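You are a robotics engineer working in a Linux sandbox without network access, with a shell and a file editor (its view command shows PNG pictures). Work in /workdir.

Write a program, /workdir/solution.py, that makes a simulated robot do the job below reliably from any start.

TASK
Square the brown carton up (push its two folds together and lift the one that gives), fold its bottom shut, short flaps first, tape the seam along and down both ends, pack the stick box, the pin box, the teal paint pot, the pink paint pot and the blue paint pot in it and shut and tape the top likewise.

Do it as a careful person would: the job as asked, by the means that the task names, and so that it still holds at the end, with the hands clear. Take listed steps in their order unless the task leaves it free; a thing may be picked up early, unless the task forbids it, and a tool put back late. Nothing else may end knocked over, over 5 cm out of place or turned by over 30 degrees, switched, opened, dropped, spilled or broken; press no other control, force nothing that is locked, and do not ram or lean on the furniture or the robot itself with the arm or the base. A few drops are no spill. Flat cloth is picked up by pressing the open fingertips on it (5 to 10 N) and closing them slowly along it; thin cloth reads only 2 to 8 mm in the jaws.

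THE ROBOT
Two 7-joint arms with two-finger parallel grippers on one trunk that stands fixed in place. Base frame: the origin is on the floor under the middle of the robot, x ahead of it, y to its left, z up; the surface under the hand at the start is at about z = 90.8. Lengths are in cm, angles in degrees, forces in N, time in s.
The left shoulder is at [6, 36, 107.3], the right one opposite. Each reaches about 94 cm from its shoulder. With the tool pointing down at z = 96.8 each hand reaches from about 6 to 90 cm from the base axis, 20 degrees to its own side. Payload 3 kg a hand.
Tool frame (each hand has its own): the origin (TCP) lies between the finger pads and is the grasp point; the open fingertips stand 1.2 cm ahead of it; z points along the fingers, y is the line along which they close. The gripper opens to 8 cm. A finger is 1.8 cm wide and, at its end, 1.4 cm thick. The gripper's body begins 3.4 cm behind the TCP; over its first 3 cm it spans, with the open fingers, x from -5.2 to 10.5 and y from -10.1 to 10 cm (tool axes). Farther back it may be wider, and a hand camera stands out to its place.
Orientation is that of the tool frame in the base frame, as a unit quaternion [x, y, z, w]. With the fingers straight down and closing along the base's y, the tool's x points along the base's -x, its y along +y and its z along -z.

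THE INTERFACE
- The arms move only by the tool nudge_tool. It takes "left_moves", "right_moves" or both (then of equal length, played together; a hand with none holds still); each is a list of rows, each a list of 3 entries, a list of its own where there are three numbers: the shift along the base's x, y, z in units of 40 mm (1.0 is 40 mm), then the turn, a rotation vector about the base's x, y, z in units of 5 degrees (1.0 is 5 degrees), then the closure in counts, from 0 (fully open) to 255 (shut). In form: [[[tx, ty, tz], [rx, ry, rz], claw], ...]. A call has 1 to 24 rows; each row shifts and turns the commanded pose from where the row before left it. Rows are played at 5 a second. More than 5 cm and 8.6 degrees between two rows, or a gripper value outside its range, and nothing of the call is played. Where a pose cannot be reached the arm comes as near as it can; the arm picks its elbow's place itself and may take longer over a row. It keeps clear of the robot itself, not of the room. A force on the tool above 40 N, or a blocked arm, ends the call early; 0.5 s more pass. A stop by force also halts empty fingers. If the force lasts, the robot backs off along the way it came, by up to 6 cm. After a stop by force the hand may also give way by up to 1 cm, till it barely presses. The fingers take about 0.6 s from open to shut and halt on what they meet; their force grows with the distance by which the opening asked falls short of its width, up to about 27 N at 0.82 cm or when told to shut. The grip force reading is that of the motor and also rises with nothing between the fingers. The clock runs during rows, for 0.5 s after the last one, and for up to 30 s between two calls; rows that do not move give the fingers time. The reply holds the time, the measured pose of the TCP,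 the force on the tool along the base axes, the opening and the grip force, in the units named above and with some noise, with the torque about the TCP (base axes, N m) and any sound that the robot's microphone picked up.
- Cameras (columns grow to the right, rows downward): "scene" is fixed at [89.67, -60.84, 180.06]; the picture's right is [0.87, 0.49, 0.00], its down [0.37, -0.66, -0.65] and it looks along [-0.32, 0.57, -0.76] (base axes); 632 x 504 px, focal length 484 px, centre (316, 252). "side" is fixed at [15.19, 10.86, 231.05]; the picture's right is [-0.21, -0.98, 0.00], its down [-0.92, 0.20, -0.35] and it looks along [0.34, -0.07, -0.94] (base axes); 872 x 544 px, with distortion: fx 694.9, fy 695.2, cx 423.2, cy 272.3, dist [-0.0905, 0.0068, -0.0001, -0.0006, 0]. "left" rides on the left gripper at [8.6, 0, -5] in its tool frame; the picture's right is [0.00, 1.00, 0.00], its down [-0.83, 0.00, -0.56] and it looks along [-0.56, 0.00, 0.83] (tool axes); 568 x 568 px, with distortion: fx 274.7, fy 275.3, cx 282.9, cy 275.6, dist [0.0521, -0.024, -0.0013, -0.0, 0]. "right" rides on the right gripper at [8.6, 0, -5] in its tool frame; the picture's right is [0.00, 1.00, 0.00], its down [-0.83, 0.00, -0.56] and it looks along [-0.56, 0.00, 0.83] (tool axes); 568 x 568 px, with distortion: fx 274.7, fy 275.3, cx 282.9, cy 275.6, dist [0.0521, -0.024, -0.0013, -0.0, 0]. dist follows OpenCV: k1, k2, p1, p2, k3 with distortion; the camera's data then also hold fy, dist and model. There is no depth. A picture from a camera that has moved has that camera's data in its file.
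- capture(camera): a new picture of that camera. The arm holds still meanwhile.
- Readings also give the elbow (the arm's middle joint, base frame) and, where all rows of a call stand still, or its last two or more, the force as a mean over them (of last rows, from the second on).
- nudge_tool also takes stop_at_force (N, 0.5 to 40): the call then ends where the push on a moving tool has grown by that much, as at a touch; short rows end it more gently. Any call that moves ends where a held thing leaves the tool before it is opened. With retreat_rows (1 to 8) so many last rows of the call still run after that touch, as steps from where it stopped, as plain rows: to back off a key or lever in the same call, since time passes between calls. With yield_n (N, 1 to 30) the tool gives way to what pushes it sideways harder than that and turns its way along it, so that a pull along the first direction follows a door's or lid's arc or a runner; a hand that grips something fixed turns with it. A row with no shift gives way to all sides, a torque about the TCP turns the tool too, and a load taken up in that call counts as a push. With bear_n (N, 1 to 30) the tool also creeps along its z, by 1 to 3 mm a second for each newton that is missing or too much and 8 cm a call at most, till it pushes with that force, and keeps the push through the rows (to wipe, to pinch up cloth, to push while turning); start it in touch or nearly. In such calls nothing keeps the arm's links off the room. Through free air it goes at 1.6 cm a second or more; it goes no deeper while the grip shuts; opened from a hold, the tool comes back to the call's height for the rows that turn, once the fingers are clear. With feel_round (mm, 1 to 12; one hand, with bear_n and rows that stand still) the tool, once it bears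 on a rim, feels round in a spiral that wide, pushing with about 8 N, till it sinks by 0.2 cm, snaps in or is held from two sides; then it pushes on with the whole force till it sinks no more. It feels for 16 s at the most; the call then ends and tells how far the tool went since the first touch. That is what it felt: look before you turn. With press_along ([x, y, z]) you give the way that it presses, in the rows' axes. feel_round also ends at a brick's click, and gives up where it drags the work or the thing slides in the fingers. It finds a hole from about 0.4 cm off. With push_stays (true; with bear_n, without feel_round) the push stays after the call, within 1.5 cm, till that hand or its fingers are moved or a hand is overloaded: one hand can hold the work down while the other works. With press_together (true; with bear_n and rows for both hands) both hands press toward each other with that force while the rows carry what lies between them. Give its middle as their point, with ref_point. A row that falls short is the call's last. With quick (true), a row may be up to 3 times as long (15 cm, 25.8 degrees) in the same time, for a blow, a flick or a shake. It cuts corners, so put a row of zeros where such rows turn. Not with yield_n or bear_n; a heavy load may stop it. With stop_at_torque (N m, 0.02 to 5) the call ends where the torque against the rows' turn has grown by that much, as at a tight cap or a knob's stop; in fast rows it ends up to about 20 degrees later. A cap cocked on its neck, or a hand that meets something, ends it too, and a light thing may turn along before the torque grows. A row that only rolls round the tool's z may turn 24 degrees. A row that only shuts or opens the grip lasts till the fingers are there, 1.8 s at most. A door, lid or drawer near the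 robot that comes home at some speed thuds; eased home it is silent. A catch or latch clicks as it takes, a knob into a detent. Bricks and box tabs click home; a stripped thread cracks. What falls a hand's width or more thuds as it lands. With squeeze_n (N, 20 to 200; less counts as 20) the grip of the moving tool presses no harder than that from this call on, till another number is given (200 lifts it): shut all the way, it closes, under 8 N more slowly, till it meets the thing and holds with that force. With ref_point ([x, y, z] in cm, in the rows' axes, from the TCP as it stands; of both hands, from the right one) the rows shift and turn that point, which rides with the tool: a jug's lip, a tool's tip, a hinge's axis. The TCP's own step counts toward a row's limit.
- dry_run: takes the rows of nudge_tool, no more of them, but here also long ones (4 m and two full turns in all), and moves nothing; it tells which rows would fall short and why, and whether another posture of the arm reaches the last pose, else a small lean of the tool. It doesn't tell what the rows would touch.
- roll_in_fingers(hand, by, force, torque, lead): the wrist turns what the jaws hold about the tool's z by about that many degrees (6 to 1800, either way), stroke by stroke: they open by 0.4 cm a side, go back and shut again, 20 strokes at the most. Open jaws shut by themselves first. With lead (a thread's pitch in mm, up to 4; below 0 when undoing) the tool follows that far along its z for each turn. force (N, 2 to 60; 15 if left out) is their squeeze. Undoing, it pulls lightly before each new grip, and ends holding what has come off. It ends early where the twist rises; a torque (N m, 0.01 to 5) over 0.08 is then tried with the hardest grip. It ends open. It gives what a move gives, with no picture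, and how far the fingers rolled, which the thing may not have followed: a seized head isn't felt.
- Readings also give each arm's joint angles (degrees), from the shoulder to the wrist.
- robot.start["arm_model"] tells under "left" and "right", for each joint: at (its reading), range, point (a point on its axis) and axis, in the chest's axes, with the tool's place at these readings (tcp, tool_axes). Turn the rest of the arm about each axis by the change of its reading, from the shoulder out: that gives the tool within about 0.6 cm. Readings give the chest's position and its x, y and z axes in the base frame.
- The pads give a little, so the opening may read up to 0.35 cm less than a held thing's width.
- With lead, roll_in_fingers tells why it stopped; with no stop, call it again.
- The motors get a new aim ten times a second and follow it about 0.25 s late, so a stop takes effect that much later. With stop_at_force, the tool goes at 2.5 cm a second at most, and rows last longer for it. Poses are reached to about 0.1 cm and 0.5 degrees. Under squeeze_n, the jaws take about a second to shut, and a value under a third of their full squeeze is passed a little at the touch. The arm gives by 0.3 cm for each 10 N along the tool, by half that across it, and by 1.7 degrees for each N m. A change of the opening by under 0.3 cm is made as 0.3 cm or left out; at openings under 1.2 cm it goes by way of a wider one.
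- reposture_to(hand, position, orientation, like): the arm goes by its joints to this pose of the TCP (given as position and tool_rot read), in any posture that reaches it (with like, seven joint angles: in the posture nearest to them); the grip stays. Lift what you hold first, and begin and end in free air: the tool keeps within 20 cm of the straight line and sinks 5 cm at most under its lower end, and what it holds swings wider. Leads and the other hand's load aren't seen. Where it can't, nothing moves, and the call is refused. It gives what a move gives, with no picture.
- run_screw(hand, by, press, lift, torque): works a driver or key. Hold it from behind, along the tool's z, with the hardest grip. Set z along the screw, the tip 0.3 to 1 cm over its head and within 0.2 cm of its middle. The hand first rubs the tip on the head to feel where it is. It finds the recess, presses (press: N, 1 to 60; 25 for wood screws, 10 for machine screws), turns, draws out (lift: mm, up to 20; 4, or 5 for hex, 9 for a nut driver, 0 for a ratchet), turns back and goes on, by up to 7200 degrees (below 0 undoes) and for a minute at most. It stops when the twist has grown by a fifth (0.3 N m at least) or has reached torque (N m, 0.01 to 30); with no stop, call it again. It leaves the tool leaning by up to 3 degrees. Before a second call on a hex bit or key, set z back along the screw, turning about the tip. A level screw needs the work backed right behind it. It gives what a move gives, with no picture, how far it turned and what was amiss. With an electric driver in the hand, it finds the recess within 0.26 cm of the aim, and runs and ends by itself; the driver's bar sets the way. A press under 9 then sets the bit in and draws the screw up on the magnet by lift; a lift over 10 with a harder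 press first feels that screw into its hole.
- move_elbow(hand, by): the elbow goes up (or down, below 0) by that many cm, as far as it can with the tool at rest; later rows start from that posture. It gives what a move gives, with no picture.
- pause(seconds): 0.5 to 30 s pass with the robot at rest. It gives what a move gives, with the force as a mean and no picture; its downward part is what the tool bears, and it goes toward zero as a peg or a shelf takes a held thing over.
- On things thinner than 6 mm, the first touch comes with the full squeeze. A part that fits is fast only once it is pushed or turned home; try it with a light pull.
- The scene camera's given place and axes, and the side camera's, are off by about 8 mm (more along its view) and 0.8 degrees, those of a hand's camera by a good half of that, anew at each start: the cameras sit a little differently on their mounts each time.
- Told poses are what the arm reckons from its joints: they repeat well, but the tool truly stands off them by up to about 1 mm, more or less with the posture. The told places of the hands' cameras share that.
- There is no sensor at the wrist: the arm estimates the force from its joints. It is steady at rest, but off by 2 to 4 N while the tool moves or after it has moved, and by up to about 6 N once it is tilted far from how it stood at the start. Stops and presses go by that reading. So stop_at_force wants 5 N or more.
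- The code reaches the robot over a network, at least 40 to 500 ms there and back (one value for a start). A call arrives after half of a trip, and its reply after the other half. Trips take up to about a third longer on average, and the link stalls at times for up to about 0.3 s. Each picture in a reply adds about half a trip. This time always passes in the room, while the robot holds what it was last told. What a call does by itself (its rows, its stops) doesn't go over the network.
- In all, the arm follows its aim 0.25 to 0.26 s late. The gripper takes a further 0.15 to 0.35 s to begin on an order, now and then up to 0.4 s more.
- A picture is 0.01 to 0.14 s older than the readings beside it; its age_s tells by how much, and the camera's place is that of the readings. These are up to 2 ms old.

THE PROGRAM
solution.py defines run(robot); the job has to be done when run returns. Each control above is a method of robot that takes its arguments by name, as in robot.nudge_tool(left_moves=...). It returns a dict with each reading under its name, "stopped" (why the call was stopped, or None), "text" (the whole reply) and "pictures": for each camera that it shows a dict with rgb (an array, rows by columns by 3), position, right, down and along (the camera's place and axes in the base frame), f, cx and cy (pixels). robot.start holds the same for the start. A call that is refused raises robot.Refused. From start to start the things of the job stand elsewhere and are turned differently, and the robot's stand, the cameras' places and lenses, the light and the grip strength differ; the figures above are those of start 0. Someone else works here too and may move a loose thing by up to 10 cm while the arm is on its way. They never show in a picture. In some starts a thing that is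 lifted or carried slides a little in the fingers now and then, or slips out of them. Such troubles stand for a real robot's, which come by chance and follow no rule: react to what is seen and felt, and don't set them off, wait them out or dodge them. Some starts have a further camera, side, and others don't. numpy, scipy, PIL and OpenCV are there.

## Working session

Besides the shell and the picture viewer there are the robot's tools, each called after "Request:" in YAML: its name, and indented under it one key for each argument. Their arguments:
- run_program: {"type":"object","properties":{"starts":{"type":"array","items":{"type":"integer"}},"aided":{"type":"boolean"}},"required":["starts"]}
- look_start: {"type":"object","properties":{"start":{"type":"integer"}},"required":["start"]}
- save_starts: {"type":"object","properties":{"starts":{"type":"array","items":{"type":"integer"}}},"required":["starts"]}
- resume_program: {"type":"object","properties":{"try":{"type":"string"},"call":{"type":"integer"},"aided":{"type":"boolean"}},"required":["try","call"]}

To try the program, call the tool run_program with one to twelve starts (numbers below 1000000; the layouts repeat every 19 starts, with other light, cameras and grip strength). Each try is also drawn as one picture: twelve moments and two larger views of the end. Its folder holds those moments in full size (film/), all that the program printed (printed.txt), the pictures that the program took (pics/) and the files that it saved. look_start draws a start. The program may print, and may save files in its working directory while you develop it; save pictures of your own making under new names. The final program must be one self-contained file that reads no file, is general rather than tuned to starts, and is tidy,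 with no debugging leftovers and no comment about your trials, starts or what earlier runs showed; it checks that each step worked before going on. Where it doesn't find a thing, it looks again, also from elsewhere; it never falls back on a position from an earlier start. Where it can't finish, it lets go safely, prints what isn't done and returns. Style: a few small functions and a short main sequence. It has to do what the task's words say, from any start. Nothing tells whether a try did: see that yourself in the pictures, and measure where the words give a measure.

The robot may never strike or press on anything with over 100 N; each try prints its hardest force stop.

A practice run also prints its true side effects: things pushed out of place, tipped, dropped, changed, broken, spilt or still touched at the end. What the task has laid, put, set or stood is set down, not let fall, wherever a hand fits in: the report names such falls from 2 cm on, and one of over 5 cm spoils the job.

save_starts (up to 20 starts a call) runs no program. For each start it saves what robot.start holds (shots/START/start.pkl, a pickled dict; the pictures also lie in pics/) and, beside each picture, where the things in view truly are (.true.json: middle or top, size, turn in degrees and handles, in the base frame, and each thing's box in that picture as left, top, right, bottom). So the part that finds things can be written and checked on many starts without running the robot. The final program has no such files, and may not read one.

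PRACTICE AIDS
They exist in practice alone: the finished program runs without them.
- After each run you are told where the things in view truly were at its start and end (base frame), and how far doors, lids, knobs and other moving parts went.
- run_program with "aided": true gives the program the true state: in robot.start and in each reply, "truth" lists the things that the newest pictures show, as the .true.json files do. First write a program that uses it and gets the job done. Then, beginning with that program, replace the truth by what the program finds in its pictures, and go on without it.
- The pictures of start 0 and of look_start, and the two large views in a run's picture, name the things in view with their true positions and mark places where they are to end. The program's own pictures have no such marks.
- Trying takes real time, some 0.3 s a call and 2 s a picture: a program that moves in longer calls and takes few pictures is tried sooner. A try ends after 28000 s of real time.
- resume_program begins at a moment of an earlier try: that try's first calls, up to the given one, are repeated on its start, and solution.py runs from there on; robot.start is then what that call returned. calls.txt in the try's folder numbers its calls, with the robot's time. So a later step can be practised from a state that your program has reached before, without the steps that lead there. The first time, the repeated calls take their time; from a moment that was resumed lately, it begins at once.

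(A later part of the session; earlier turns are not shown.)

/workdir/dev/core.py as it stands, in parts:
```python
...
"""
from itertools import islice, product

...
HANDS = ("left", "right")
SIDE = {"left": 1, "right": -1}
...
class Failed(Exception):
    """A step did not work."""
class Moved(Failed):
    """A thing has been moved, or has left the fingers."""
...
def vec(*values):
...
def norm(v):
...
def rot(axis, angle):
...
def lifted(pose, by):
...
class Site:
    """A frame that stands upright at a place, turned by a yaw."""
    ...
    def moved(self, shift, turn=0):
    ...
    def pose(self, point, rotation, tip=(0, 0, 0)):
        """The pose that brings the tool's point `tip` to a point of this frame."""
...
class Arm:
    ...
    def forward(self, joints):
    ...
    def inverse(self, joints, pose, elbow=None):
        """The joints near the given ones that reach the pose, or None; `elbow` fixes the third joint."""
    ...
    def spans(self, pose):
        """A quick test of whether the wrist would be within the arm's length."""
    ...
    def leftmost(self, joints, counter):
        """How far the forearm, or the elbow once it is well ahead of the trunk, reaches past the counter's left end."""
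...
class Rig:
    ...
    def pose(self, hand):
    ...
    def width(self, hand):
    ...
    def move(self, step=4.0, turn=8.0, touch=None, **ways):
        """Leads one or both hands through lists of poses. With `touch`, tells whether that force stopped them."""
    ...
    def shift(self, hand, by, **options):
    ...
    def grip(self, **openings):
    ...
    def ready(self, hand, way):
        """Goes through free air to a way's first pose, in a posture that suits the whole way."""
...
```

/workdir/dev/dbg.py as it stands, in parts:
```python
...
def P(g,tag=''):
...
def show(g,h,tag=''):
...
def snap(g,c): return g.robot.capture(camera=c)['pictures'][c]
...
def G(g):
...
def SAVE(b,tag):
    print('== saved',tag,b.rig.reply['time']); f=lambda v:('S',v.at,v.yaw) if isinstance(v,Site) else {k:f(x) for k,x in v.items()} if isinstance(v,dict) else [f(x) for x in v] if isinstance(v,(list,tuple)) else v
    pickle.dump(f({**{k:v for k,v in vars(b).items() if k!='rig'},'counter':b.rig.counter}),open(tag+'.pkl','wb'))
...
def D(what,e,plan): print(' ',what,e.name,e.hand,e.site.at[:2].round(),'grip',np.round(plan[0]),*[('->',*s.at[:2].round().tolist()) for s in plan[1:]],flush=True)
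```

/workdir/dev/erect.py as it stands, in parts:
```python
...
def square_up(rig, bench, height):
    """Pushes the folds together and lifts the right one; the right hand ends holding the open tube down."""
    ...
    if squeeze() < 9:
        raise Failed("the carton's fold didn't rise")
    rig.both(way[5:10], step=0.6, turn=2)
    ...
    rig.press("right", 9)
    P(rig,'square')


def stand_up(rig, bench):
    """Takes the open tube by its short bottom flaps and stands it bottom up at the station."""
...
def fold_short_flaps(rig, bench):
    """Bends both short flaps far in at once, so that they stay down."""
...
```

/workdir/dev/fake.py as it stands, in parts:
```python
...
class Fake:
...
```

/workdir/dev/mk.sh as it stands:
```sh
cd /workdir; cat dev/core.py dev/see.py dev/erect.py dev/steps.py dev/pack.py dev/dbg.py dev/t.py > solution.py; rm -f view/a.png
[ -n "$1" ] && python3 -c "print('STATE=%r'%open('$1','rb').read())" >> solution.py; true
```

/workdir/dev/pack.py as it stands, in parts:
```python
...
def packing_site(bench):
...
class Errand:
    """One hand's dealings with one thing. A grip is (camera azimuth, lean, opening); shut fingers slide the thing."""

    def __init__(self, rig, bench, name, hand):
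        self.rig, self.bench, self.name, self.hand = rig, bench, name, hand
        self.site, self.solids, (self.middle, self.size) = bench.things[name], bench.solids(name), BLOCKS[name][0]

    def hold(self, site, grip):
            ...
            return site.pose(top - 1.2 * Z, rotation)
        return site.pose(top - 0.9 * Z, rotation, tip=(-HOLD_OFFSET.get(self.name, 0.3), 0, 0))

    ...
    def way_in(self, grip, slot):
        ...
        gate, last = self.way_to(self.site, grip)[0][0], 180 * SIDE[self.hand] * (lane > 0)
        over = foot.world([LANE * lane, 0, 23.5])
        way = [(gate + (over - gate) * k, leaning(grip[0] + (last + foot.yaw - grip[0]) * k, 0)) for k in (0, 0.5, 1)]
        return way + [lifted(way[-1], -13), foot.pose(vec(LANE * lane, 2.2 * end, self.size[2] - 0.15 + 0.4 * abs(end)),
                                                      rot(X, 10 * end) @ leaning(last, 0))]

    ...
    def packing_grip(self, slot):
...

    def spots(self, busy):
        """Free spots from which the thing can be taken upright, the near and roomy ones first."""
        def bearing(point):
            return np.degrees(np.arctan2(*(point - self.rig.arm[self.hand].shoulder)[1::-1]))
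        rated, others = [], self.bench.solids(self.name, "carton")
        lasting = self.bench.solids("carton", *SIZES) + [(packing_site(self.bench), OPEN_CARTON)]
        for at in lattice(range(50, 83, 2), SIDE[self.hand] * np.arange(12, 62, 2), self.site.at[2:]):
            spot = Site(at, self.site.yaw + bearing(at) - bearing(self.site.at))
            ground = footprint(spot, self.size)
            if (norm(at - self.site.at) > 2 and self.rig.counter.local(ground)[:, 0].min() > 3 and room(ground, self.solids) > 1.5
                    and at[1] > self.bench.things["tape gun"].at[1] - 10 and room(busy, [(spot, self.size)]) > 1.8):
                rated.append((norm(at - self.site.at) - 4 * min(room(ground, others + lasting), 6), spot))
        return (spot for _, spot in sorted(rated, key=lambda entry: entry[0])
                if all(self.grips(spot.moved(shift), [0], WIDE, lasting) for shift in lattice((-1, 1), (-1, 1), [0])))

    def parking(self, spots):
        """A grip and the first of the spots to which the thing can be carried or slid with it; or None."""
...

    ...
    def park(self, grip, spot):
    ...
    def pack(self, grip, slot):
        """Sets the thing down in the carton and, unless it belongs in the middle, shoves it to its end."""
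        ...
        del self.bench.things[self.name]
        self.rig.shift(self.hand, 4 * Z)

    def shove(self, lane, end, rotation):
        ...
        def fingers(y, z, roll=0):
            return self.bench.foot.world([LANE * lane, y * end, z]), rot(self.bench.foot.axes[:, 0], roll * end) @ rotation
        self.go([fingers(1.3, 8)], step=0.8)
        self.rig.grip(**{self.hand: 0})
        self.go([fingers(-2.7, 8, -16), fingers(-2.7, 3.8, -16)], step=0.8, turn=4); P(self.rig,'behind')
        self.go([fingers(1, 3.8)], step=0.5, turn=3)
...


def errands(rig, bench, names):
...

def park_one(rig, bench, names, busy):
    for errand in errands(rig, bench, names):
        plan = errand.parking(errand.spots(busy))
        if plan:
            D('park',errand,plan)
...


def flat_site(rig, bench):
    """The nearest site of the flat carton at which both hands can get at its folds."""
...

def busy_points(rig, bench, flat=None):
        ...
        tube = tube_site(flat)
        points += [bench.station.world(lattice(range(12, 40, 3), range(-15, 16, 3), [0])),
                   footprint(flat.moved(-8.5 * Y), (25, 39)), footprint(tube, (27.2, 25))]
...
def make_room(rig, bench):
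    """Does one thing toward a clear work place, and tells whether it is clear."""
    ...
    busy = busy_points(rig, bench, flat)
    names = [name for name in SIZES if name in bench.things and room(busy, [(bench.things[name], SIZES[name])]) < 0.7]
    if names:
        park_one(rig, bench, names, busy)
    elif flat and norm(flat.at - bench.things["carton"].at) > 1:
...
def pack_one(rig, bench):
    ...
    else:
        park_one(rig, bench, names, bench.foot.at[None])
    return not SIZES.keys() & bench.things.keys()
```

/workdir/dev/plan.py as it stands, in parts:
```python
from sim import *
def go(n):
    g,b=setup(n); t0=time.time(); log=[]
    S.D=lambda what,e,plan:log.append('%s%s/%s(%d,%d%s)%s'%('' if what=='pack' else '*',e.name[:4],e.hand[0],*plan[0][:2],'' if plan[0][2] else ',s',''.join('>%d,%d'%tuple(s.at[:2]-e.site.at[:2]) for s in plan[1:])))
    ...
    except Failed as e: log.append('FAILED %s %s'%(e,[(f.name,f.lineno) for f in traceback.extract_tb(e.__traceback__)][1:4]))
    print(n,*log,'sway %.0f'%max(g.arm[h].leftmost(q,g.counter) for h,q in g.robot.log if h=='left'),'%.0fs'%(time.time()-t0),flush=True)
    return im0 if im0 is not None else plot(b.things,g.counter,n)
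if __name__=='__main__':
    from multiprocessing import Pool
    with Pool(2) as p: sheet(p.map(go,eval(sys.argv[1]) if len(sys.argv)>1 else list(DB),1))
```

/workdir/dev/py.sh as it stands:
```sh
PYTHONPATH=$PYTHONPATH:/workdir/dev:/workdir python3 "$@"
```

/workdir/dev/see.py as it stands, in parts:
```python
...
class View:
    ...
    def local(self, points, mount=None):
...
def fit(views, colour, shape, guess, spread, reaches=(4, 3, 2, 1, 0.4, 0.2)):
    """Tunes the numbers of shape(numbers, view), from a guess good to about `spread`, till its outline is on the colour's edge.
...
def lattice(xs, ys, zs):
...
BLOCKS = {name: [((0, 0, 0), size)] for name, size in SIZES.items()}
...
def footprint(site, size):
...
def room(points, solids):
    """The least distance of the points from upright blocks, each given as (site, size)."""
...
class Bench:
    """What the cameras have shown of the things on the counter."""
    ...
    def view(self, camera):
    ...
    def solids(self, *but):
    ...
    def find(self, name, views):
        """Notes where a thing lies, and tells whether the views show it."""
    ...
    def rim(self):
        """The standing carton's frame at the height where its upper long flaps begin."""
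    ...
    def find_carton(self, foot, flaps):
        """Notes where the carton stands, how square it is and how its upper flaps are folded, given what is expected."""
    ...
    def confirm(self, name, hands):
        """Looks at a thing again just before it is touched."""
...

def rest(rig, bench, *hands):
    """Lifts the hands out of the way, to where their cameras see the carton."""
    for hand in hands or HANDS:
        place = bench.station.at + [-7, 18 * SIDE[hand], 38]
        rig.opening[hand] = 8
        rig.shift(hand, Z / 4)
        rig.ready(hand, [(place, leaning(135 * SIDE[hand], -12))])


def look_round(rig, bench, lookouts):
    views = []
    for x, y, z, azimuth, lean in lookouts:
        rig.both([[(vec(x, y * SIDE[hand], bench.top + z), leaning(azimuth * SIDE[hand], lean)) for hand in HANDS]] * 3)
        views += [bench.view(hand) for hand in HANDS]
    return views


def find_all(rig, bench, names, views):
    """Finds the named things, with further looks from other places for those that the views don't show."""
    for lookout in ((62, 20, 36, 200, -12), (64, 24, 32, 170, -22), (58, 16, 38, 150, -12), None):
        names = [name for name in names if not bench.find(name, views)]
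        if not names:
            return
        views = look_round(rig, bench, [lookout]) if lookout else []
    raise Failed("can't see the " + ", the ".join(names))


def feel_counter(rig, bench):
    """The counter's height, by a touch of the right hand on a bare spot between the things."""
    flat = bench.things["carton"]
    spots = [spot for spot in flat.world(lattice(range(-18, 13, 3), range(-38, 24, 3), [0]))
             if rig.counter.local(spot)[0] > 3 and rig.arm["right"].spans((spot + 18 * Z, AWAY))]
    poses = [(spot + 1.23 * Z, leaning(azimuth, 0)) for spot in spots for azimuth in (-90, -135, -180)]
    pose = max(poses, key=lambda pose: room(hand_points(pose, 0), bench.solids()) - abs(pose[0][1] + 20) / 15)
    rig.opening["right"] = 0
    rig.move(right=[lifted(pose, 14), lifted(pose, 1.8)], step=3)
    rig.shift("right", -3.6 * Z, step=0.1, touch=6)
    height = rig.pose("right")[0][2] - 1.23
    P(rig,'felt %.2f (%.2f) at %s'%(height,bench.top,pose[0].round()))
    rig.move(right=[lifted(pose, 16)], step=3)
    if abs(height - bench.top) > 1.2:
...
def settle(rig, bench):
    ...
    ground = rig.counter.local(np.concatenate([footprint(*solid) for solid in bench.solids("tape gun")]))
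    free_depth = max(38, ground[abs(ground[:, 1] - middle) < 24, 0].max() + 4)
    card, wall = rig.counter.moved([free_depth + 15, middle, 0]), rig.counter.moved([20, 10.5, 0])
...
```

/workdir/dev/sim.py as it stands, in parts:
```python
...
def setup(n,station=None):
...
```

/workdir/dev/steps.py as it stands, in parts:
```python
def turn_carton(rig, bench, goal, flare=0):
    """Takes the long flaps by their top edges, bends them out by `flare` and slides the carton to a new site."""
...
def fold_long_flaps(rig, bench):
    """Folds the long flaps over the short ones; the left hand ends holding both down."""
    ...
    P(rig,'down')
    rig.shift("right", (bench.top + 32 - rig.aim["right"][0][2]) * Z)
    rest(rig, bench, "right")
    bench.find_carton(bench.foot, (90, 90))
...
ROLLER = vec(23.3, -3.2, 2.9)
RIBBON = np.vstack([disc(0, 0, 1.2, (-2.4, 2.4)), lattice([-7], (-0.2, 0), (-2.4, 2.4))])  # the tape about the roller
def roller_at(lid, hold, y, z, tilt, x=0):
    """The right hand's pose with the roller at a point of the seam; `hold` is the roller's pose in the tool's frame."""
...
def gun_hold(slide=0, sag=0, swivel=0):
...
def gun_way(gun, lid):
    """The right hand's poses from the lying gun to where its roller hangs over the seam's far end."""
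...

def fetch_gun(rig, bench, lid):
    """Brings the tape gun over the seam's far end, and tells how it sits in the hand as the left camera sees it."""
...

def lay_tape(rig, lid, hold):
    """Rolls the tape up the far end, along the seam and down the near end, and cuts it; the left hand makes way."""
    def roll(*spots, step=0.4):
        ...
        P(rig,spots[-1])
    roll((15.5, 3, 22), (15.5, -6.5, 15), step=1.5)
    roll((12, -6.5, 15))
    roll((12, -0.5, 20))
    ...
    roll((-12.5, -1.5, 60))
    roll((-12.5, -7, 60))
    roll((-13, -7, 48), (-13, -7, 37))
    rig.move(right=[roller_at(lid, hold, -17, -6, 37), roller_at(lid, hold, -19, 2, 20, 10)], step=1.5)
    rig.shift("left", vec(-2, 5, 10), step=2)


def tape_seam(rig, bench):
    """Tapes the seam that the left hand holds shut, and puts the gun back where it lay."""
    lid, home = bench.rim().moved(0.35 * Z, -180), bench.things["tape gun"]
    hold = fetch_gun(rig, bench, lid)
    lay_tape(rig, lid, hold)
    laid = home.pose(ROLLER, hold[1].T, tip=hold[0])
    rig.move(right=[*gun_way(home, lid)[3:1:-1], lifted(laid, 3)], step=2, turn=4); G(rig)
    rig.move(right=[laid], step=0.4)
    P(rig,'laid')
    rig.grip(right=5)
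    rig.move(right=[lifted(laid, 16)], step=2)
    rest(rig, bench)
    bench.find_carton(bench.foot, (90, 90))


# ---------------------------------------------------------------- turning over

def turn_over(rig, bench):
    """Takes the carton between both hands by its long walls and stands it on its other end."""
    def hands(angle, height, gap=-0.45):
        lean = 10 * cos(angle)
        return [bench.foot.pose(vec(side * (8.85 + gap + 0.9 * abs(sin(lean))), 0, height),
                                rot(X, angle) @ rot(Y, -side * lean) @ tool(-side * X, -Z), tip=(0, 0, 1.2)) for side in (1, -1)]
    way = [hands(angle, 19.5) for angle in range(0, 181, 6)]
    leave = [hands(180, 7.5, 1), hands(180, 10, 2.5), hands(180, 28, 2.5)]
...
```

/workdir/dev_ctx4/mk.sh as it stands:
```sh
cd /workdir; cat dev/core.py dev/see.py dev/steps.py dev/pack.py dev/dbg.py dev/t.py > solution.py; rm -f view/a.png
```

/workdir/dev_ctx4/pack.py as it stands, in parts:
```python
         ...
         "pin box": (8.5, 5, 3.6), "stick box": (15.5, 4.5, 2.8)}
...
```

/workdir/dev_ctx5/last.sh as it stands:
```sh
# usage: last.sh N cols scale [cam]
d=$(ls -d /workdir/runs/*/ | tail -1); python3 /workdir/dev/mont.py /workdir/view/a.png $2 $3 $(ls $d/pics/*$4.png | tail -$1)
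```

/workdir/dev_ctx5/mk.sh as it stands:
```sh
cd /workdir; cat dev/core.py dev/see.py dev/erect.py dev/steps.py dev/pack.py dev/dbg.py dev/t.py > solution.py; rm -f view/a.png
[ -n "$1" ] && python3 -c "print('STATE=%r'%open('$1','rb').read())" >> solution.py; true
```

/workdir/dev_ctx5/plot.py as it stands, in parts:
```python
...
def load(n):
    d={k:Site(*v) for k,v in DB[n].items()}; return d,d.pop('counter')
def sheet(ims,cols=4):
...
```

```bash
cd /workdir && python3 - <<'EOF'
s=open('dev/see.py').read()
s=s.replace("- middle) < 24, 0]","- middle) < 33, 0]")
open('dev/see.py','w').write(s)
s=open('dev/pack.py').read()
a=s.index("    def spots(self, busy):"); b=s.index("    def parking(self")
s=s[:a]+'''    def spots(self, busy):
        """Free spots for the thing, the near and roomy ones first."""
        def bearing(point):
            return np.degrees(np.arctan2(*(point - self.rig.arm[self.hand].shoulder)[1::-1]))
        rated = []
        for at in lattice(range(50, 83, 2), SIDE[self.hand] * np.arange(12, 62, 2), self.site.at[2:]):
            spot = Site(at, self.site.yaw + bearing(at) - bearing(self.site.at))
            ground, way = footprint(spot, self.size), norm(at - self.site.at)
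            gap, on_counter = room(ground, self.solids), self.rig.counter.local(ground)
            if (way > 2 and gap > 1.2 and on_counter[:, 0].min() > 2.5 and at[1] > self.bench.things["tape gun"].at[1] - 10
                    and room(busy, [(spot, self.size)]) > 1.5):
                rated.append((way - 4 * min(gap, 5) - 2 * min(-on_counter[:, 1].mean(), 16), spot))
        return [spot for _, spot in sorted(rated, key=lambda entry: entry[0])]

'''+s[b:]
s=s.replace('''    def __init__(self, rig, bench, name, hand):''','''    def __init__(self, rig, bench, name, hand, site=None):''').replace("= bench.things[name], bench.solids(name), BLOCKS","= site or bench.things[name], bench.solids(name), BLOCKS")
s=s.replace('''def park_one(rig, bench, names, busy):
    for errand in errands(rig, bench, names):
        plan = errand.parking(errand.spots(busy))
''','''def park_one(rig, bench, names, busy, slot=None):
    """Moves one of the things off the busy points and, given a slot, to where it can be taken for packing."""
    for errand in errands(rig, bench, names):
        plan = errand.parking(spot for spot in errand.spots(busy)
                              if not slot or Errand(rig, bench, errand.name, errand.hand, spot).packing_grip(slot))
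''').replace("bench.foot.at[None])","bench.foot.at[None], slot)").replace("range(-15, 16, 3), [0])),","range(-12, 13, 3), [0])),").replace("self.rig.shift(self.hand, 4 * Z)","self.rig.shift(self.hand, vec(-6, 0, 5))")
open('dev/pack.py','w').write(s)
EOF
sh dev/mk.sh runs/056_start29/open.pkl;  sh dev/py.sh dev/plan.py | sort -n
cat > /tmp/a.py <<'EOF'
from sim import *
g,b=setup(13); a=g.arm['left']
for e in (0,-20,-40,-60):
    q=a.inverse(vec(20-e/2,10,e,100,0,70,-45),(vec(57.8,42.4,94.6),leaning(150,0)),e); t,R,p,ax=a.forward(q); print(q.astype(int),p[3],p[5],ax[5],a.leftmost(q,g.counter))
EOF
sh dev/py.sh /tmp/a.py
```

```text
0 || blue/r(0,0) pink/l(0,0) *teal/l(0,15)>-2,0 teal/l(0,0) *pin /l(135,30,s)>0,-8 pin /l(131,0) *stic/l(0,30,s)>-12,0 stic/l(91,0) sway -1 2s
1 *pin /l(107,0)>-4,3 || blue/r(0,0) teal/l(0,0) pink/l(0,0) pin /l(110,0) *stic/l(0,30,s)>-7,-4 stic/l(145,0) sway -6 3s
2 *blue/r(-120,0)>0,-7 FAILED can't get at the stick box [('make_room', 1136), ('park_one', 1102)] sway -9 0s
3 *pink/l(0,0)>0,5 *pin /l(10,0)>2,13 *cart/r(0,0,s)>-5,5 || blue/r(0,0) teal/l(180,0) pink/l(0,0) pin /l(20,0) *stic/l(0,30,s)>-7,0 stic/l(96,0) sway -3 2s
4 *pink/l(195,0)>-6,0 || blue/r(0,0) pink/l(0,0) pin /l(149,0) *teal/l(0,46)>-20,-4 teal/l(0,0) *stic/l(100,-15)>-1,1 stic/l(101,0) sway -2 2s
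5 || blue/r(0,0) teal/l(0,0) pin /l(116,0) *pink/l(135,30)>0,-7 pink/l(0,0) *stic/l(181,-15)>-5,0 stic/l(1,0) sway -3 1s
6 *pink/l(0,46)>-26,16 || blue/r(0,0) pink/l(90,0) *pin /l(225,0,s)>0,-7 pin /l(-11,0) FAILED can't get at the teal paint pot [('pack_one', 1162), ('park_one', 1102)] sway -3 1s
7 *teal/l(45,0)>5,4 *pink/l(105,0)>-4,4 || blue/r(0,0) teal/l(0,0) pink/l(0,0) pin /l(88,0) *stic/l(0,46,s)>-16,0 stic/l(-19,0) sway -2 1s
8 *pin /l(18,0)>2,0 || blue/r(0,0) teal/l(0,0) pink/l(225,0) pin /l(197,0) *stic/l(0,15,s)>-7,-2 stic/l(125,0) sway -5 1s
9 *teal/l(165,0)>-3,5 || blue/r(-90,0) teal/l(0,0) pin /l(43,0) *pink/l(90,46)>1,-10 pink/l(0,0) *stic/l(0,46,s)>-11,0 stic/l(24,0) sway -7 1s
10 *pink/l(0,0)>0,7 || blue/r(0,0) teal/l(225,0) pink/l(0,0) pin /l(124,0) stic/l(30,0) sway -5 1s
11 *teal/l(45,0)>0,2 *pin /l(107,0)>0,3 || blue/r(0,0) teal/l(0,0) pink/l(225,0) pin /l(110,0) *stic/l(0,30,s)>-11,0 stic/l(36,0) sway -4 1s
12 *teal/l(180,0)>0,28 *cart/r(0,0,s)>-3,0 || blue/r(0,0) teal/l(0,0) *pink/l(180,-15)>-2,0 pink/l(180,0) *pin /l(45,46,s)>0,-8 pin /l(57,0) stic/l(133,0) sway -6 1s
13 || blue/r(0,0) pink/l(0,0) *teal/l(150,15)>0,-6 teal/l(0,0) *pin /l(10,15)>-3,-4 pin /l(186,0) stic/l(135,0) sway -1 5s
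14 *stic/l(-13,0)>2,2 *cart/r(0,0,s)>-3,3 || blue/r(0,0) teal/l(0,0) pink/l(0,0) pin /l(107,0) stic/l(-10,0) sway -7 1s
15 *teal/l(0,0)>3,0 || blue/r(-150,0) teal/l(0,0) pink/l(210,0) pin /l(161,0) *stic/l(180,-15,s)>-3,0 stic/l(85,0) sway -6 1s
16 *teal/l(195,-15)>0,8 *pin /l(175,0)>-5,8 || blue/r(0,0) pink/l(225,0) pin /l(180,0) *teal/l(30,15)>-2,-2 teal/l(30,0) stic/l(36,0) sway -3 1s
17 *pin /l(107,0)>5,5 || blue/r(-90,0) teal/l(0,0) pink/l(150,0) pin /l(112,0) stic/l(10,0) sway -3 1s
18 *blue/r(0,0)>0,7 *pin /l(62,0)>1,3 || blue/r(0,0) teal/l(150,0) pink/l(0,0) pin /l(64,0) *stic/l(0,46,s)>-16,0 stic/l(73,0) sway -2 2s
44 || blue/r(0,0) *teal/l(120,-15)>-4,-2 teal/l(180,0) *pink/l(180,-15)>-3,0 pink/l(180,0) *pin /l(225,0,s)>0,-6 pin /l(-11,0) stic/l(1,0) sway -3 1s
50 *teal/l(180,0)>0,34 *cart/r(0,15,s)>-3,0 || blue/r(0,0) teal/l(0,0) *pink/l(-15,46)>-12,4 pink/l(15,0) *pin /l(45,46,s)>0,-10 pin /l(56,0) *stic/l(45,15,s)>-4,-5 stic/l(128,0) sway -3 2s
64 *teal/l(60,0)>8,4 *pink/l(90,0)>-3,5 || blue/r(0,0) teal/l(0,0) pink/l(0,0) pin /l(88,0) *stic/l(0,30,s)>-11,0 stic/l(-19,0) sway -7 1s
[ -7   5   0 131   0  42 -37] [ 17.2  37.4 137.9] [ 49.1  41.3 115.3] [-0.1  1.   0. ] 1.6254996170270584
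[ 12   5 -19 131   2  42 -39] [ 17.4  36.3 137.9] [ 49.1  41.  115.3] [-0.2  1.   0. ] 0.5259874924373324
[ 32   7 -39 131   6  42 -41] [ 17.5  34.9 137.8] [ 49.2  40.6 115.3] [-0.2  1.   0. ] -0.895385683154089
[ 52  11 -59 131  14  43 -47] [ 17.9  32.2 137.5] [ 49.4  39.8 115.3] [-0.3  1.   0. ] -3.5642609420476585
```

```bash
cd /workdir && python3 - <<'EOF'
s=open('dev/pack.py').read()
a=s.index("def park_one("); b=s.index("def flat_site(")
s=s[:a]+'''def in_the_way(bench, busy):
    return [name for name in SIZES if name in bench.things and room(busy, [(bench.things[name], SIZES[name])]) < 0.6]


def park_one(rig, bench, names, busy, slot=None):
    """Moves one of the things off the busy points and, given a slot, to where it can be packed from; or else a neighbour."""
    around = np.vstack([busy] + [footprint(bench.things[name], vec(*SIZES[name]) + 10) for name in names])
    for movers, avoid, goal in ((names, busy, slot), (in_the_way(bench, around), around, None)):
        for errand in errands(rig, bench, movers):
            plan = errand.parking(spot for spot in errand.spots(avoid)
                                  if not goal or Errand(rig, bench, errand.name, errand.hand, spot).packing_grip(goal))
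            if plan:
                D('park',errand,plan)
                return errand.park(*plan)
    raise Failed("can't get at the " + ", the ".join(names))


'''+s[b:]
s=s.replace('''    names = [name for name in SIZES if name in bench.things and room(busy, [(bench.things[name], SIZES[name])]) < 0.7]
    if names:
        park_one(rig, bench, names, busy)''','''    if in_the_way(bench, busy):
        park_one(rig, bench, in_the_way(bench, busy), busy)''')
open('dev/pack.py','w').write(s)
s=open('dev/plan.py').read()
s=s.replace("    g,b=setup(n); t0","    seed=n//100; g,b=setup(n%100); jitter(g,b,n); t0").replace("def go(n):",'''def jitter(g,b,n):
    if n<100: return
    r=np.random.default_rng(n)
    for _ in range(200):
        k=list(SIZES)[r.integers(5)]; s=Site(b.things[k].at+rot(Z,r.uniform(0,360))@X*r.uniform(4,10),b.things[k].yaw+r.uniform(-20,20)); f=footprint(s,SIZES[k]); c=g.counter.local(f)
        if room(f,b.solids(k))>1 and c[:,0].min()>2 and c[:,1].max()<-2 and norm(s.at[:2]-[6,36*np.sign(s.at[1])])<90: b.things[k]=s; return
def go(n):''').replace("    print(n,*log,","    if n<100 or log[-1][:4] in('FAIL','LOOP'): print(n,*log,").replace("    return im0 if im0 is not None else plot(b.things,g.counter,n)","    return plot(b.things,g.counter,n) if log[-1][:4] in('FAIL','LOOP') else None").replace("sheet(p.map(go,eval(sys.argv[1]) if len(sys.argv)>1 else list(DB),1))","ims=[i for i in p.map(go,eval(sys.argv[1]) if len(sys.argv)>1 else list(DB),1) if i is not None]\n    if ims: sheet(ims)")
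open('dev/plan.py','w').write(s)
s=open('dev/plot.py').read()
s=s.replace("d={k:Site(*v) for k,v in DB[n].items()}","d={k:Site(v[0],v[1]*('pot' not in k)) for k,v in DB[n].items()}")
open('dev/plot.py','w').write(s)
EOF
sh dev/mk.sh runs/057_start29/p1.pkl;  sh dev/py.sh dev/plan.py "[2,6]+[100+n for n in range(19)]+[200+n for n in range(19)]" | sort -n; grep -n -A3 "590.5" runs/057_start29/calls.txt
```

```text
2 *blue/r(-120,0)>0,-7 *teal/l(0,15)>-4,8 *stic/l(-17,0)>10,0 || blue/r(0,0) teal/l(15,0) pink/l(0,0) pin /l(176,0) *stic/l(30,15,s)>2,2 stic/l(-13,0) sway -2 2s
6 *pink/l(0,46)>-26,16 || blue/r(0,0) pink/l(90,0) *pin /l(225,0,s)>0,-7 pin /l(-11,0) *stic/l(1,15)>-4,5 *teal/l(0,30)>-9,2 teal/l(180,0) stic/l(4,0) sway -2 2s
226:226 590.5 s reposture_to
227-227 590.8 s capture
228-228 591.3 s capture
229-229 593.0 s reposture_to
```

```bash
cd /workdir && cat > dev/walls.py <<'EOF'
# rectified end walls: walls.py pkl pic1 pic2 ...
from vis import *
import solution as S
from fake import Fake
S.STATE=open(sys.argv[1],'rb').read(); g=Rig(Fake(n=29)); b=LOAD(g); ims=[]
for f in sys.argv[2:]:
    p=pic(f); h=f.split('_')[-1][:-4]; v=View(h,p,0,b.mount.get(h,np.zeros(6))); s=np.sign(b.foot.local(v.at)[1])
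    x,z=np.meshgrid(np.arange(-10,10,.05),np.arange(12,-2,-.05)); im=sample(p['rgb'][...,::-1].copy(),v.pixels(v.local(b.foot.world(np.dstack([x,0*x+12.35*s,z])))))
    im=np.uint8(np.clip(im*(150/np.median(im[...,2])),0,255))
    for k in range(0,11,2): cv2.putText(im,'- %d'%k,(0,int((12-k)*20)+4),0,.4,(255,0,0))
    ims.append(im)
cv2.imwrite('/workdir/view/a.png',np.hstack(ims))
EOF
sh dev/py.sh dev/walls.py runs/056_start29/open.pkl runs/056_start29/pics/219_left.png runs/056_start29/pics/220_right.png; grep -B3 -A3 snap runs/037*/printed.txt runs/038*/printed.txt | cut -c28-200
```

```text
-      gun [ 0.08 -0.04 -0.32]
-down 246.8 bbf=90 fbf=90 lbf=90 rbf=90 rw=88 (67.5, -11.8, 105.6, -11.0, 90) [1.0, 0.1, 4.8] [-0.8, -2.4, -5.8] 8.0 2.23  l[0.06, -0.04, 0.2] r[0.21, 0.02, -0.17]
-      gun [ 0.09 -0.09 -0.39]
:42 248.5 bbf=90 fbf=90 lbf=90 rbf=90 rw=88 (67.8, -11.9, 105.6, -10.0, 90) [1.0, 0.0, 4.0] [-1.4, -1.3, -5.6] 8.0 2.23 snap l[0.06, -0.04, 0.2] r[0.22, 0.04, -0.13]
-      gun [ 0.02 -0.07 -0.34]
-36 249.8 bbf=90 fbf=90 lbf=90 rbf=90 rw=88 (68.6, -12.0, 105.6, -9.0, 90) [1.0, -0.1, 5.8] [-1.5, -2.6, -6.4] 8.0 2.23  l[0.05, -0.04, 0.2] r[0.14, 0.05, -0.19]
-      gun [ 0.11 -0.09 -0.32]
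```

View /workdir/view/a.png

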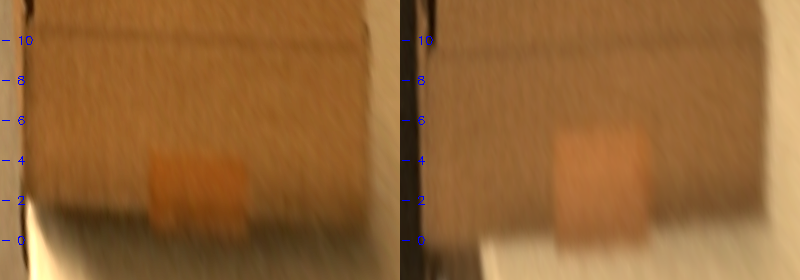

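```bash
cd /workdir
python3 - <<'EOF'
s=open('dev/see.py').read()
a=s.index("def rest("); b=s.index("def feel_counter(")
s=s[:a]+'''def rest(rig, bench, *hands):
    """Lifts the hands out of the way, to where their cameras see the carton."""
    for hand in hands or HANDS:
        way = [rig.aim[hand]]
        while way[-1][0][2] < bench.top + 27:
            position, rotation = lifted(way[-1], 2)
            inward = (rig.arm[hand].shoulder - position) / 40
            way.append((position if rig.arm[hand].spans((position, rotation)) else position + inward, rotation))
        rig.opening[hand] = 8
        rig.move(**{hand: way})
        rig.ready(hand, [(bench.station.at + [-7, 18 * SIDE[hand], 38], leaning(135 * SIDE[hand], -12))])


def look_round(rig, bench, lookouts, hands=HANDS):
    views = []
    for x, y, z, azimuth, lean in lookouts:
        rig.move(**{h: [(vec(x, y * SIDE[h], bench.top + z), leaning(azimuth * SIDE[h], lean))] * 3 for h in hands})
        views += [bench.view(hand) for hand in hands]
    return views


def find_all(rig, bench, names, views, hands=HANDS):
    """Finds the named things, with further looks from other places for those that the views don't show."""
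    for lookout in ((62, 24, 36, 190, -12), (66, 28, 32, 170, -22), (58, 22, 38, 150, -12), (66, 26, 33, 60, 0), None):
        names = [name for name in names if not bench.find(name, views) and not any(bench.find(name, [view]) for view in views)]
        if not names:
            return
        views = look_round(rig, bench, [lookout], hands) if lookout else []
    raise Failed("can't see the " + ", the ".join(names))


def let_go(rig, bench, hands=HANDS):
    rig.grip(**{hand: min(8, rig.width(hand) + 1.5) for hand in hands})
    for hand in hands:
        rig.shift(hand, -6 * rig.aim[hand][1][:, 2], step=1.5)
    rest(rig, bench, *hands)


def keep_at(rig, bench, step, hands=HANDS):
    """Repeats a step until it tells that it is done; where something has moved, the hands let go and look anew."""
    for _ in range(16):
        try:
            if step(rig, bench):
                return
        except Moved as trouble:
            print(f"Looking again: {trouble}.")
            let_go(rig, bench, hands)
            find_all(rig, bench, list(bench.things) if "left" in hands else ["tape gun"], [], hands)
            rest(rig, bench, *hands)
            if bench.foot:
                bench.find_carton(bench.foot, bench.flaps)
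    raise Failed("too many attempts")


'''+s[b:]
open('dev/see.py','w').write(s)

s=open('dev/steps.py').read()
a=s.index("def fetch_gun("); b=s.index("def lay_tape(")
s=s[:a]+'''def take_gun(rig, bench, lid):
    """Grips the tape gun by its handle, and gives the way on from there."""
    way = gun_way(bench.things["tape gun"], lid)
    rig.ready("right", [lifted(way[2], 8), *way, roller_at(lid, gun_hold(), -13, -8, 60)])
    rig.move(right=[lifted(way[0], 9)] * 2, step=2.5)
    way = gun_way(bench.confirm("tape gun", ["right"]), lid)
    rig.opening["right"] = 5.5
    if rig.move(right=[lifted(way[0], 5), way[0]], step=0.5, touch=8):
        raise Moved("the fingers met something above the tape gun")
    rig.grip(right=0)
    if abs(rig.width("right") - 2.2) > 0.3:
        raise Moved("the tape gun isn't in the fingers")
    return way[1:]


def sight_roller(rig, bench):
    """How the gun sits in the right hand, from where the left camera sees its roller."""
    def shape(numbers, view):
        (position, rotation), (roller, axes) = rig.pose("right"), gun_hold(*numbers)
        return [view.local(position + (roller + RIBBON @ axes.T) @ rotation.T)]
    numbers, share = fit([bench.view("left")], "tape", shape, np.zeros(3), vec(3, 5, 8))
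    P(rig,f'roller {numbers.round(2)} {share:.2f}'); G(rig)
    if share < 0.35:
        raise Failed("the tape gun's roller isn't in sight")
    return gun_hold(*numbers)


'''+s[b:]
a=s.index("def tape_seam("); b=s.index("# ---------------------------------------------------------------- turning over")
s=s[:a]+'''def tape_seam(rig, bench):
    """Tapes the seam that the left hand holds shut, and puts the gun back where it lay."""
    def use_gun(rig, bench):
        nonlocal taped
        way, hold = take_gun(rig, bench, lid), gun_hold()
        rig.move(right=way[:2] if taped else way, step=2, turn=4)
        if not taped:
            hold = sight_roller(rig, bench)
            lay_tape(rig, lid, hold)
            taped = True
            rig.move(right=way[2:0:-1], step=2, turn=4)
        laid = home.pose(ROLLER, hold[1].T, tip=hold[0])
        rig.move(right=[lifted(laid, 7), lifted(laid, 2)], step=2, turn=4); G(rig)
        rig.move(right=[laid], step=0.4)
        rig.grip(right=5)
        rig.shift("right", 8 * Z, step=2)
        return True
    lid, home, taped = bench.rim().moved(0.35 * Z, -180), bench.things["tape gun"], False
    keep_at(rig, bench, use_gun, ["right"])
    rest(rig, bench)
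    bench.find_carton(bench.foot, (90, 90))


'''+s[b:]
s=s.replace("(15.5, -6.5, 15)","(15.5, -8.2, 15)").replace("(12, -6.5, 15)","(12, -8.2, 15)").replace("""    roll((-12.5, -7, 60))
    roll((-13, -7, 48), (-13, -7, 37))
    rig.move(right=[roller_at(lid, hold, -17, -6, 37), roller_at(lid, hold, -19, 2, 20, 10)], step=1.5)
""","""    roll((-12.5, -8, 60))
    roll((-13.1, -8, 48))
    roll((-13.6, -7, 44))
    roll((-13.6, -6, 40))
    roll((-13.6, -5, 35))
    roll((-17, -5, 35))
    roll((-19, 2, 20, 10), step=1.5)
""").replace("""    rig.shift("right", (bench.top + 32 - rig.aim["right"][0][2]) * Z)
""","")
open('dev/steps.py','w').write(s)
EOF
cat > dev/main.py <<'EOF'


# ---------------------------------------------------------------- the job

def erect(rig, bench):
    heights = cycle((0.8, 0.95, 0.65))
    rest(rig, bench)
    keep_at(rig, bench, lambda rig, bench: make_room(rig, bench) and square_up(rig, bench, next(heights)))
    stand_up(rig, bench)


def fold_shut(rig, bench):
    fold_short_flaps(rig, bench); SAVE(bench,'creased')
    turn_carton(rig, bench, bench.station.moved(0 * Z, 80)); SAVE(bench,'turned')
    fold_long_flaps(rig, bench)


def turn_upright(rig, bench):
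    turn_over(rig, bench); SAVE(bench,'over')
    turn_carton(rig, bench, packing_site(bench), flare=35)


def pack(rig, bench):
    keep_at(rig, bench, pack_one)


STEPS = [("finding the things", survey), ("squaring the carton up", erect),
         ("folding the bottom shut", fold_shut), ("taping the bottom", tape_seam),
         ("turning the carton upright", turn_upright), ("packing the things", pack),
         ("folding the top shut", fold_shut), ("taping the top", tape_seam)]


def run(robot):
    rig = Rig(robot)
    bench = Bench(rig)
    for index, (_, step) in enumerate(STEPS):
        try:
            step(rig, bench)
        except (Failed, robot.Refused) as trouble:
            print(f"Stopped: {trouble}. Not done: " + ", ".join(what for what, _ in STEPS[index:]) + ".")
            with suppress(Failed, robot.Refused):
                let_go(rig, bench)
            return
    print("The carton is packed and taped.")
EOF
sed -i 's/^from itertools import islice, product/from contextlib import suppress\nfrom itertools import cycle, islice, product/' dev/core.py
sed -i 's/dev\/pack.py dev\/dbg.py/dev\/pack.py dev\/main.py dev\/dbg.py/' dev/mk.sh
python3 - <<'EOF'
s=open('/workdir/dev/erect.py').read()
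s=s.replace('''raise Failed("the carton's fold didn't rise")''','''raise Moved("the carton's fold didn't rise")''').replace("    P(rig,'square')\n","    P(rig,'square')\n    return True\n")
open('/workdir/dev/erect.py','w').write(s)
s=open('/workdir/dev/dbg.py').read()
s=s.replace("print('== saved',tag,b.rig.reply['time']);","tag='%s%d'%(tag,b.upright); print('==',tag,b.rig.reply['time']);")
open('/workdir/dev/dbg.py','w').write(s)
EOF
cat > dev/t.py <<'EOF'
def main(g):
    b=LOAD(g)
    for _,step in STEPS[5:]: step(g,b); SAVE(b,step.__name__)
    snap(g,'scene'); snap(g,'side')
EOF
sh dev/mk.sh runs/057_start29/p1.pkl
```

```text
(no output)
```

Request:
resume_program:
  try: "057_start29"
  call: 228
  aided: true

```text
start 29: the program ran to its end; ended at 724 s after 53 calls; force stops 0; side effects: kit carton front top is still touched; picture: runs/058_start29/film.png
truly, at the start (base frame, cm): brown carton middle [67.0, 8.3, 90.6], turned -80.0 degrees; stick box middle [86.8, 45.0, 91.8], turned 30.0 degrees; brown carton inside top [62.6, 7.5, 99.3], turned -80.0 degrees; pin box middle [70.5, 34.5, 92.2], turned -56.0 degrees; teal paint pot middle [56.8, 49.8, 92.4], turned -87.0 degrees; pink paint pot middle [57.3, 30.1, 92.4], turned -28.0 degrees; blue paint pot middle [64.2, -32.6, 92.4], turned -161.0 degrees; brown carton back bottom flap middle [60.7, -10.0, 91.6], turned to 0.0 degrees (shut 90.0, open 0.0); brown carton back wall middle [69.9, -8.4, 91.6], turned to 178.0 degrees (shut 90.0, open 0.0); brown carton back top flap middle [79.1, -6.8, 91.6], turned to 0.0 degrees (shut 90.0, open 0.0); brown carton front bottom flap middle [57.8, 6.7, 90.6], turned to 0.0 degrees (shut 90.0, open 0.0); brown carton left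 bottom flap middle [57.5, 10.2, 91.3], turned to 0.0 degrees (shut 90.0, open 0.0); brown carton left wall middle [66.4, 11.8, 91.3], turned to 2.0 degrees (shut 90.0, open 0.0); brown carton front top flap middle [76.2, 9.9, 90.6], turned to 0.0 degrees (shut 90.0, open 0.0); brown carton left top flap middle [75.3, 13.3, 91.3], turned to 0.0 degrees (shut 90.0, open 0.0); blue tape gun middle [85.0, -28.1, 93.3], turned 17.0 degrees
truly, at the end (base frame, cm): brown carton middle [54.4, 1.2, 95.6], turned 90.0 degrees; stick box middle [86.8, 45.0, 91.8], turned 30.0 degrees; brown carton inside top [63.0, 1.2, 91.2], turned 90.0 degrees; pin box middle [66.8, 10.4, 92.9], turned 0.0 degrees; teal paint pot middle [59.2, 3.8, 93.0], turned -84.0 degrees; pink paint pot middle [59.4, -7.9, 93.1], turned -30.0 degrees; blue paint pot middle [66.1, -7.9, 93.1], turned 33.0 degrees; brown carton front bottom flap middle [58.7, 1.2, 90.6], turned to 90.1 degrees (shut 90.0, open 0.0); brown carton left bottom flap middle [62.9, -6.5, 91.0], turned to 89.9 degrees (shut 90.0, open 0.0); brown carton back bottom flap middle [67.4, 1.5, 90.6], turned to 90.1 degrees (shut 90.0, open 0.0); brown carton left wall middle [63.0, -10.8, 95.6], turned to 88.8 degrees (shut 90.0, open 0.0); brown carton back wall middle [71.7, 1.5, 95.7], turned to 91.2 degrees (shut 90.0, open 0.0); brown carton front top flap middle [53.9, 1.2, 105.0], turned to -5.7 degrees (shut 90.0, open 0.0); brown carton right bottom flap middle [63.2, 9.2, 91.0], turned to 89.9 degrees (shut 90.0, open 0.0); brown carton left top flap middle [63.0, -10.8, 104.6], turned to 0.0 degrees (shut 90.0, open 0.0); brown carton right wall middle [63.1, 13.6, 95.7], turned to 88.8 degrees (shut 90.0, open 0.0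)
truly, parts that move: brown carton back bottom flap turns from 90 (shut) to 0 (open) degrees: 0 at the start, 0 to 90.2 on the way, 90.1 at the end; brown carton back wall turns from 90 (shut) to 0 (open) degrees: 178 at the start, 91.2 to 178 on the way, 91.2 at the end; brown carton back top flap turns from 90 (shut) to 0 (open) degrees: 0 at the start, -6.2 to 0 on the way, -6.2 at the end; brown carton front bottom flap turns from 90 (shut) to 0 (open) degrees: 0 at the start, 0 to 90.2 on the way, 90.1 at the end; brown carton left bottom flap turns from 90 (shut) to 0 (open) degrees: 0 at the start, 0 to 89.9 on the way, 89.9 at the end; brown carton left wall turns from 90 (shut) to 0 (open) degrees: 2 at the start, 2 to 88.8 on the way, 88.8 at the end; brown carton front top flap turns from 90 (shut) to 0 (open) degrees: 0 at the start, -6.4 to 0 on the way, -5.7 at the end; brown carton left top flap turns from 90 (shut) to 0 (open) degrees: 0 at the start, 0 to 0 on the way, 0 at the end
  pack pin box left [70. 34.] grip [123.   0.   7.]
  see pin box [ 70.4  34.6 -56.1] 0.80 err [-0.07  0.13]
took pin box 605.0 btf=-6 ftf=-6 (54.4, 1.3, 95.6, 90.0, 90) [0.1, 0.9, 0.5] [1.2, -1.2, 0.1] 4.68 8.0 
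in 622.0 btf=-6 (54.4, 1.3, 95.6, 90.0, 90) [1.2, -0.8, -0.9] [-1.2, 0.8, 0.5] 4.67 8.0 
       pin box [3.8 2.6 2.4] 0.0 6
behind 631.5 btf=-6 (54.4, 1.2, 95.6, 90.0, 90) [1.0, 0.1, -1.1] [-2.2, 1.4, 0.1] 0.0 8.0 
pushed 640.7 btf=-6 (54.4, 1.2, 95.6, 90.0, 90) [1.1, 0.4, -1.6] [-1.6, 0.5, 0.9] 8.0 8.0 
       pin box [3.7 9.  2.5] 0.0 0
  see standing [63.   1.4 -0.2 91.2  4.4 -5.7] 0.77 true [63.1  1.2] 180.0 88.8
  park teal paint pot left [57. 49.] grip [135.  30.   7.] ('->', 58.0, 42.0)
  see teal paint pot [56.5 50.  17.4] 1.00 err [-0.35  0.22]
took teal paint pot 664.9 btf=-6 ftf=-6 (54.4, 1.2, 95.6, 90.0, 90) [0.5, 1.4, 1.0] [1.1, -1.0, -0.7] 4.78 8.0 
  see teal paint pot [58.  41.9  5.7] 1.00 err [-0.25  0.15]
  pack teal paint pot left [58. 42.] grip [0. 0. 7.]
  see teal paint pot [58.9 41.7 29.3] 0.80 err [0.59 0.02]
took teal paint pot 696.9 btf=-6 ftf=-6 (54.4, 1.2, 95.6, 90.0, 90) [1.3, 0.8, -1.0] [0.5, -0.9, -0.3] 4.74 8.0 
in 713.9 ftf=-6 (54.4, 1.2, 95.6, 90.0, 90) [0.8, 0.4, -1.0] [1.4, 0.7, -0.2] 4.74 8.0 
       teal paint pot [-3.8  2.4  2.6] -84.0 7
FAILED the arm was stopped: stopped in row 11 (left hand): the arm was blocked (hand on something outside); the commanded pose is now the measured one [('main', 1307), ('pack', 1238), ('keep_at', 592)]
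 724.1 ftf=-6 (54.4, 1.2, 95.6, 90.0, 90) [1.8, -0.7, -1.0] [-0.3, 0.3, 0.6] 0.0 8.0 
 l p [60.45, -1.4, 95.64] aim [60.45 -1.4  95.64] T [0.04, 0.23, -0.06] q [17, 23, 15, 108, 12, 39, -157]
 r p [58.97, -16.8, 128.37] aim [ 58.98 -16.8  128.38] T [0.08, 0.17, -0.1] q [18, -5, 0, 96, 5, 78, -27]
```

```bash
cd /workdir
python3 - <<'EOF'
s=open('dev/pack.py').read()
s=s.replace("top - 0.9 * Z","top - 0.5 * Z").replace("2.2 * end, self.size[2] - 0.15 + 0.4 * abs(end)","2.15 * end, self.size[2] + 0.15 + 0.3 * abs(end)").replace("rot(X, 10 * end)","rot(X, 7 * end)").replace("fingers(-2.7, 8, -16), fingers(-2.7, 3.8, -16)","fingers(-2.15, 7, -7), fingers(-2.15, 4.3, -7)").replace("fingers(1.3, 8)","fingers(1.5, 7)").replace("0, 23.5])","0, 24])")
open('dev/pack.py','w').write(s)
EOF
cat > dev/t.py <<'EOF'
def main(g):
    b=LOAD(g); del b.things['pin box']; b.things['teal paint pot']=Site([58.3,41.8,b.top],0)
    for _,step in STEPS[5:]: step(g,b); SAVE(b,step.__name__)
    snap(g,'scene'); snap(g,'side')
EOF
sh dev/mk.sh runs/057_start29/p1.pkl; grep reposture runs/058_start29/calls.txt | tail -1
```

```text
268 685.0 s reposture_to
```

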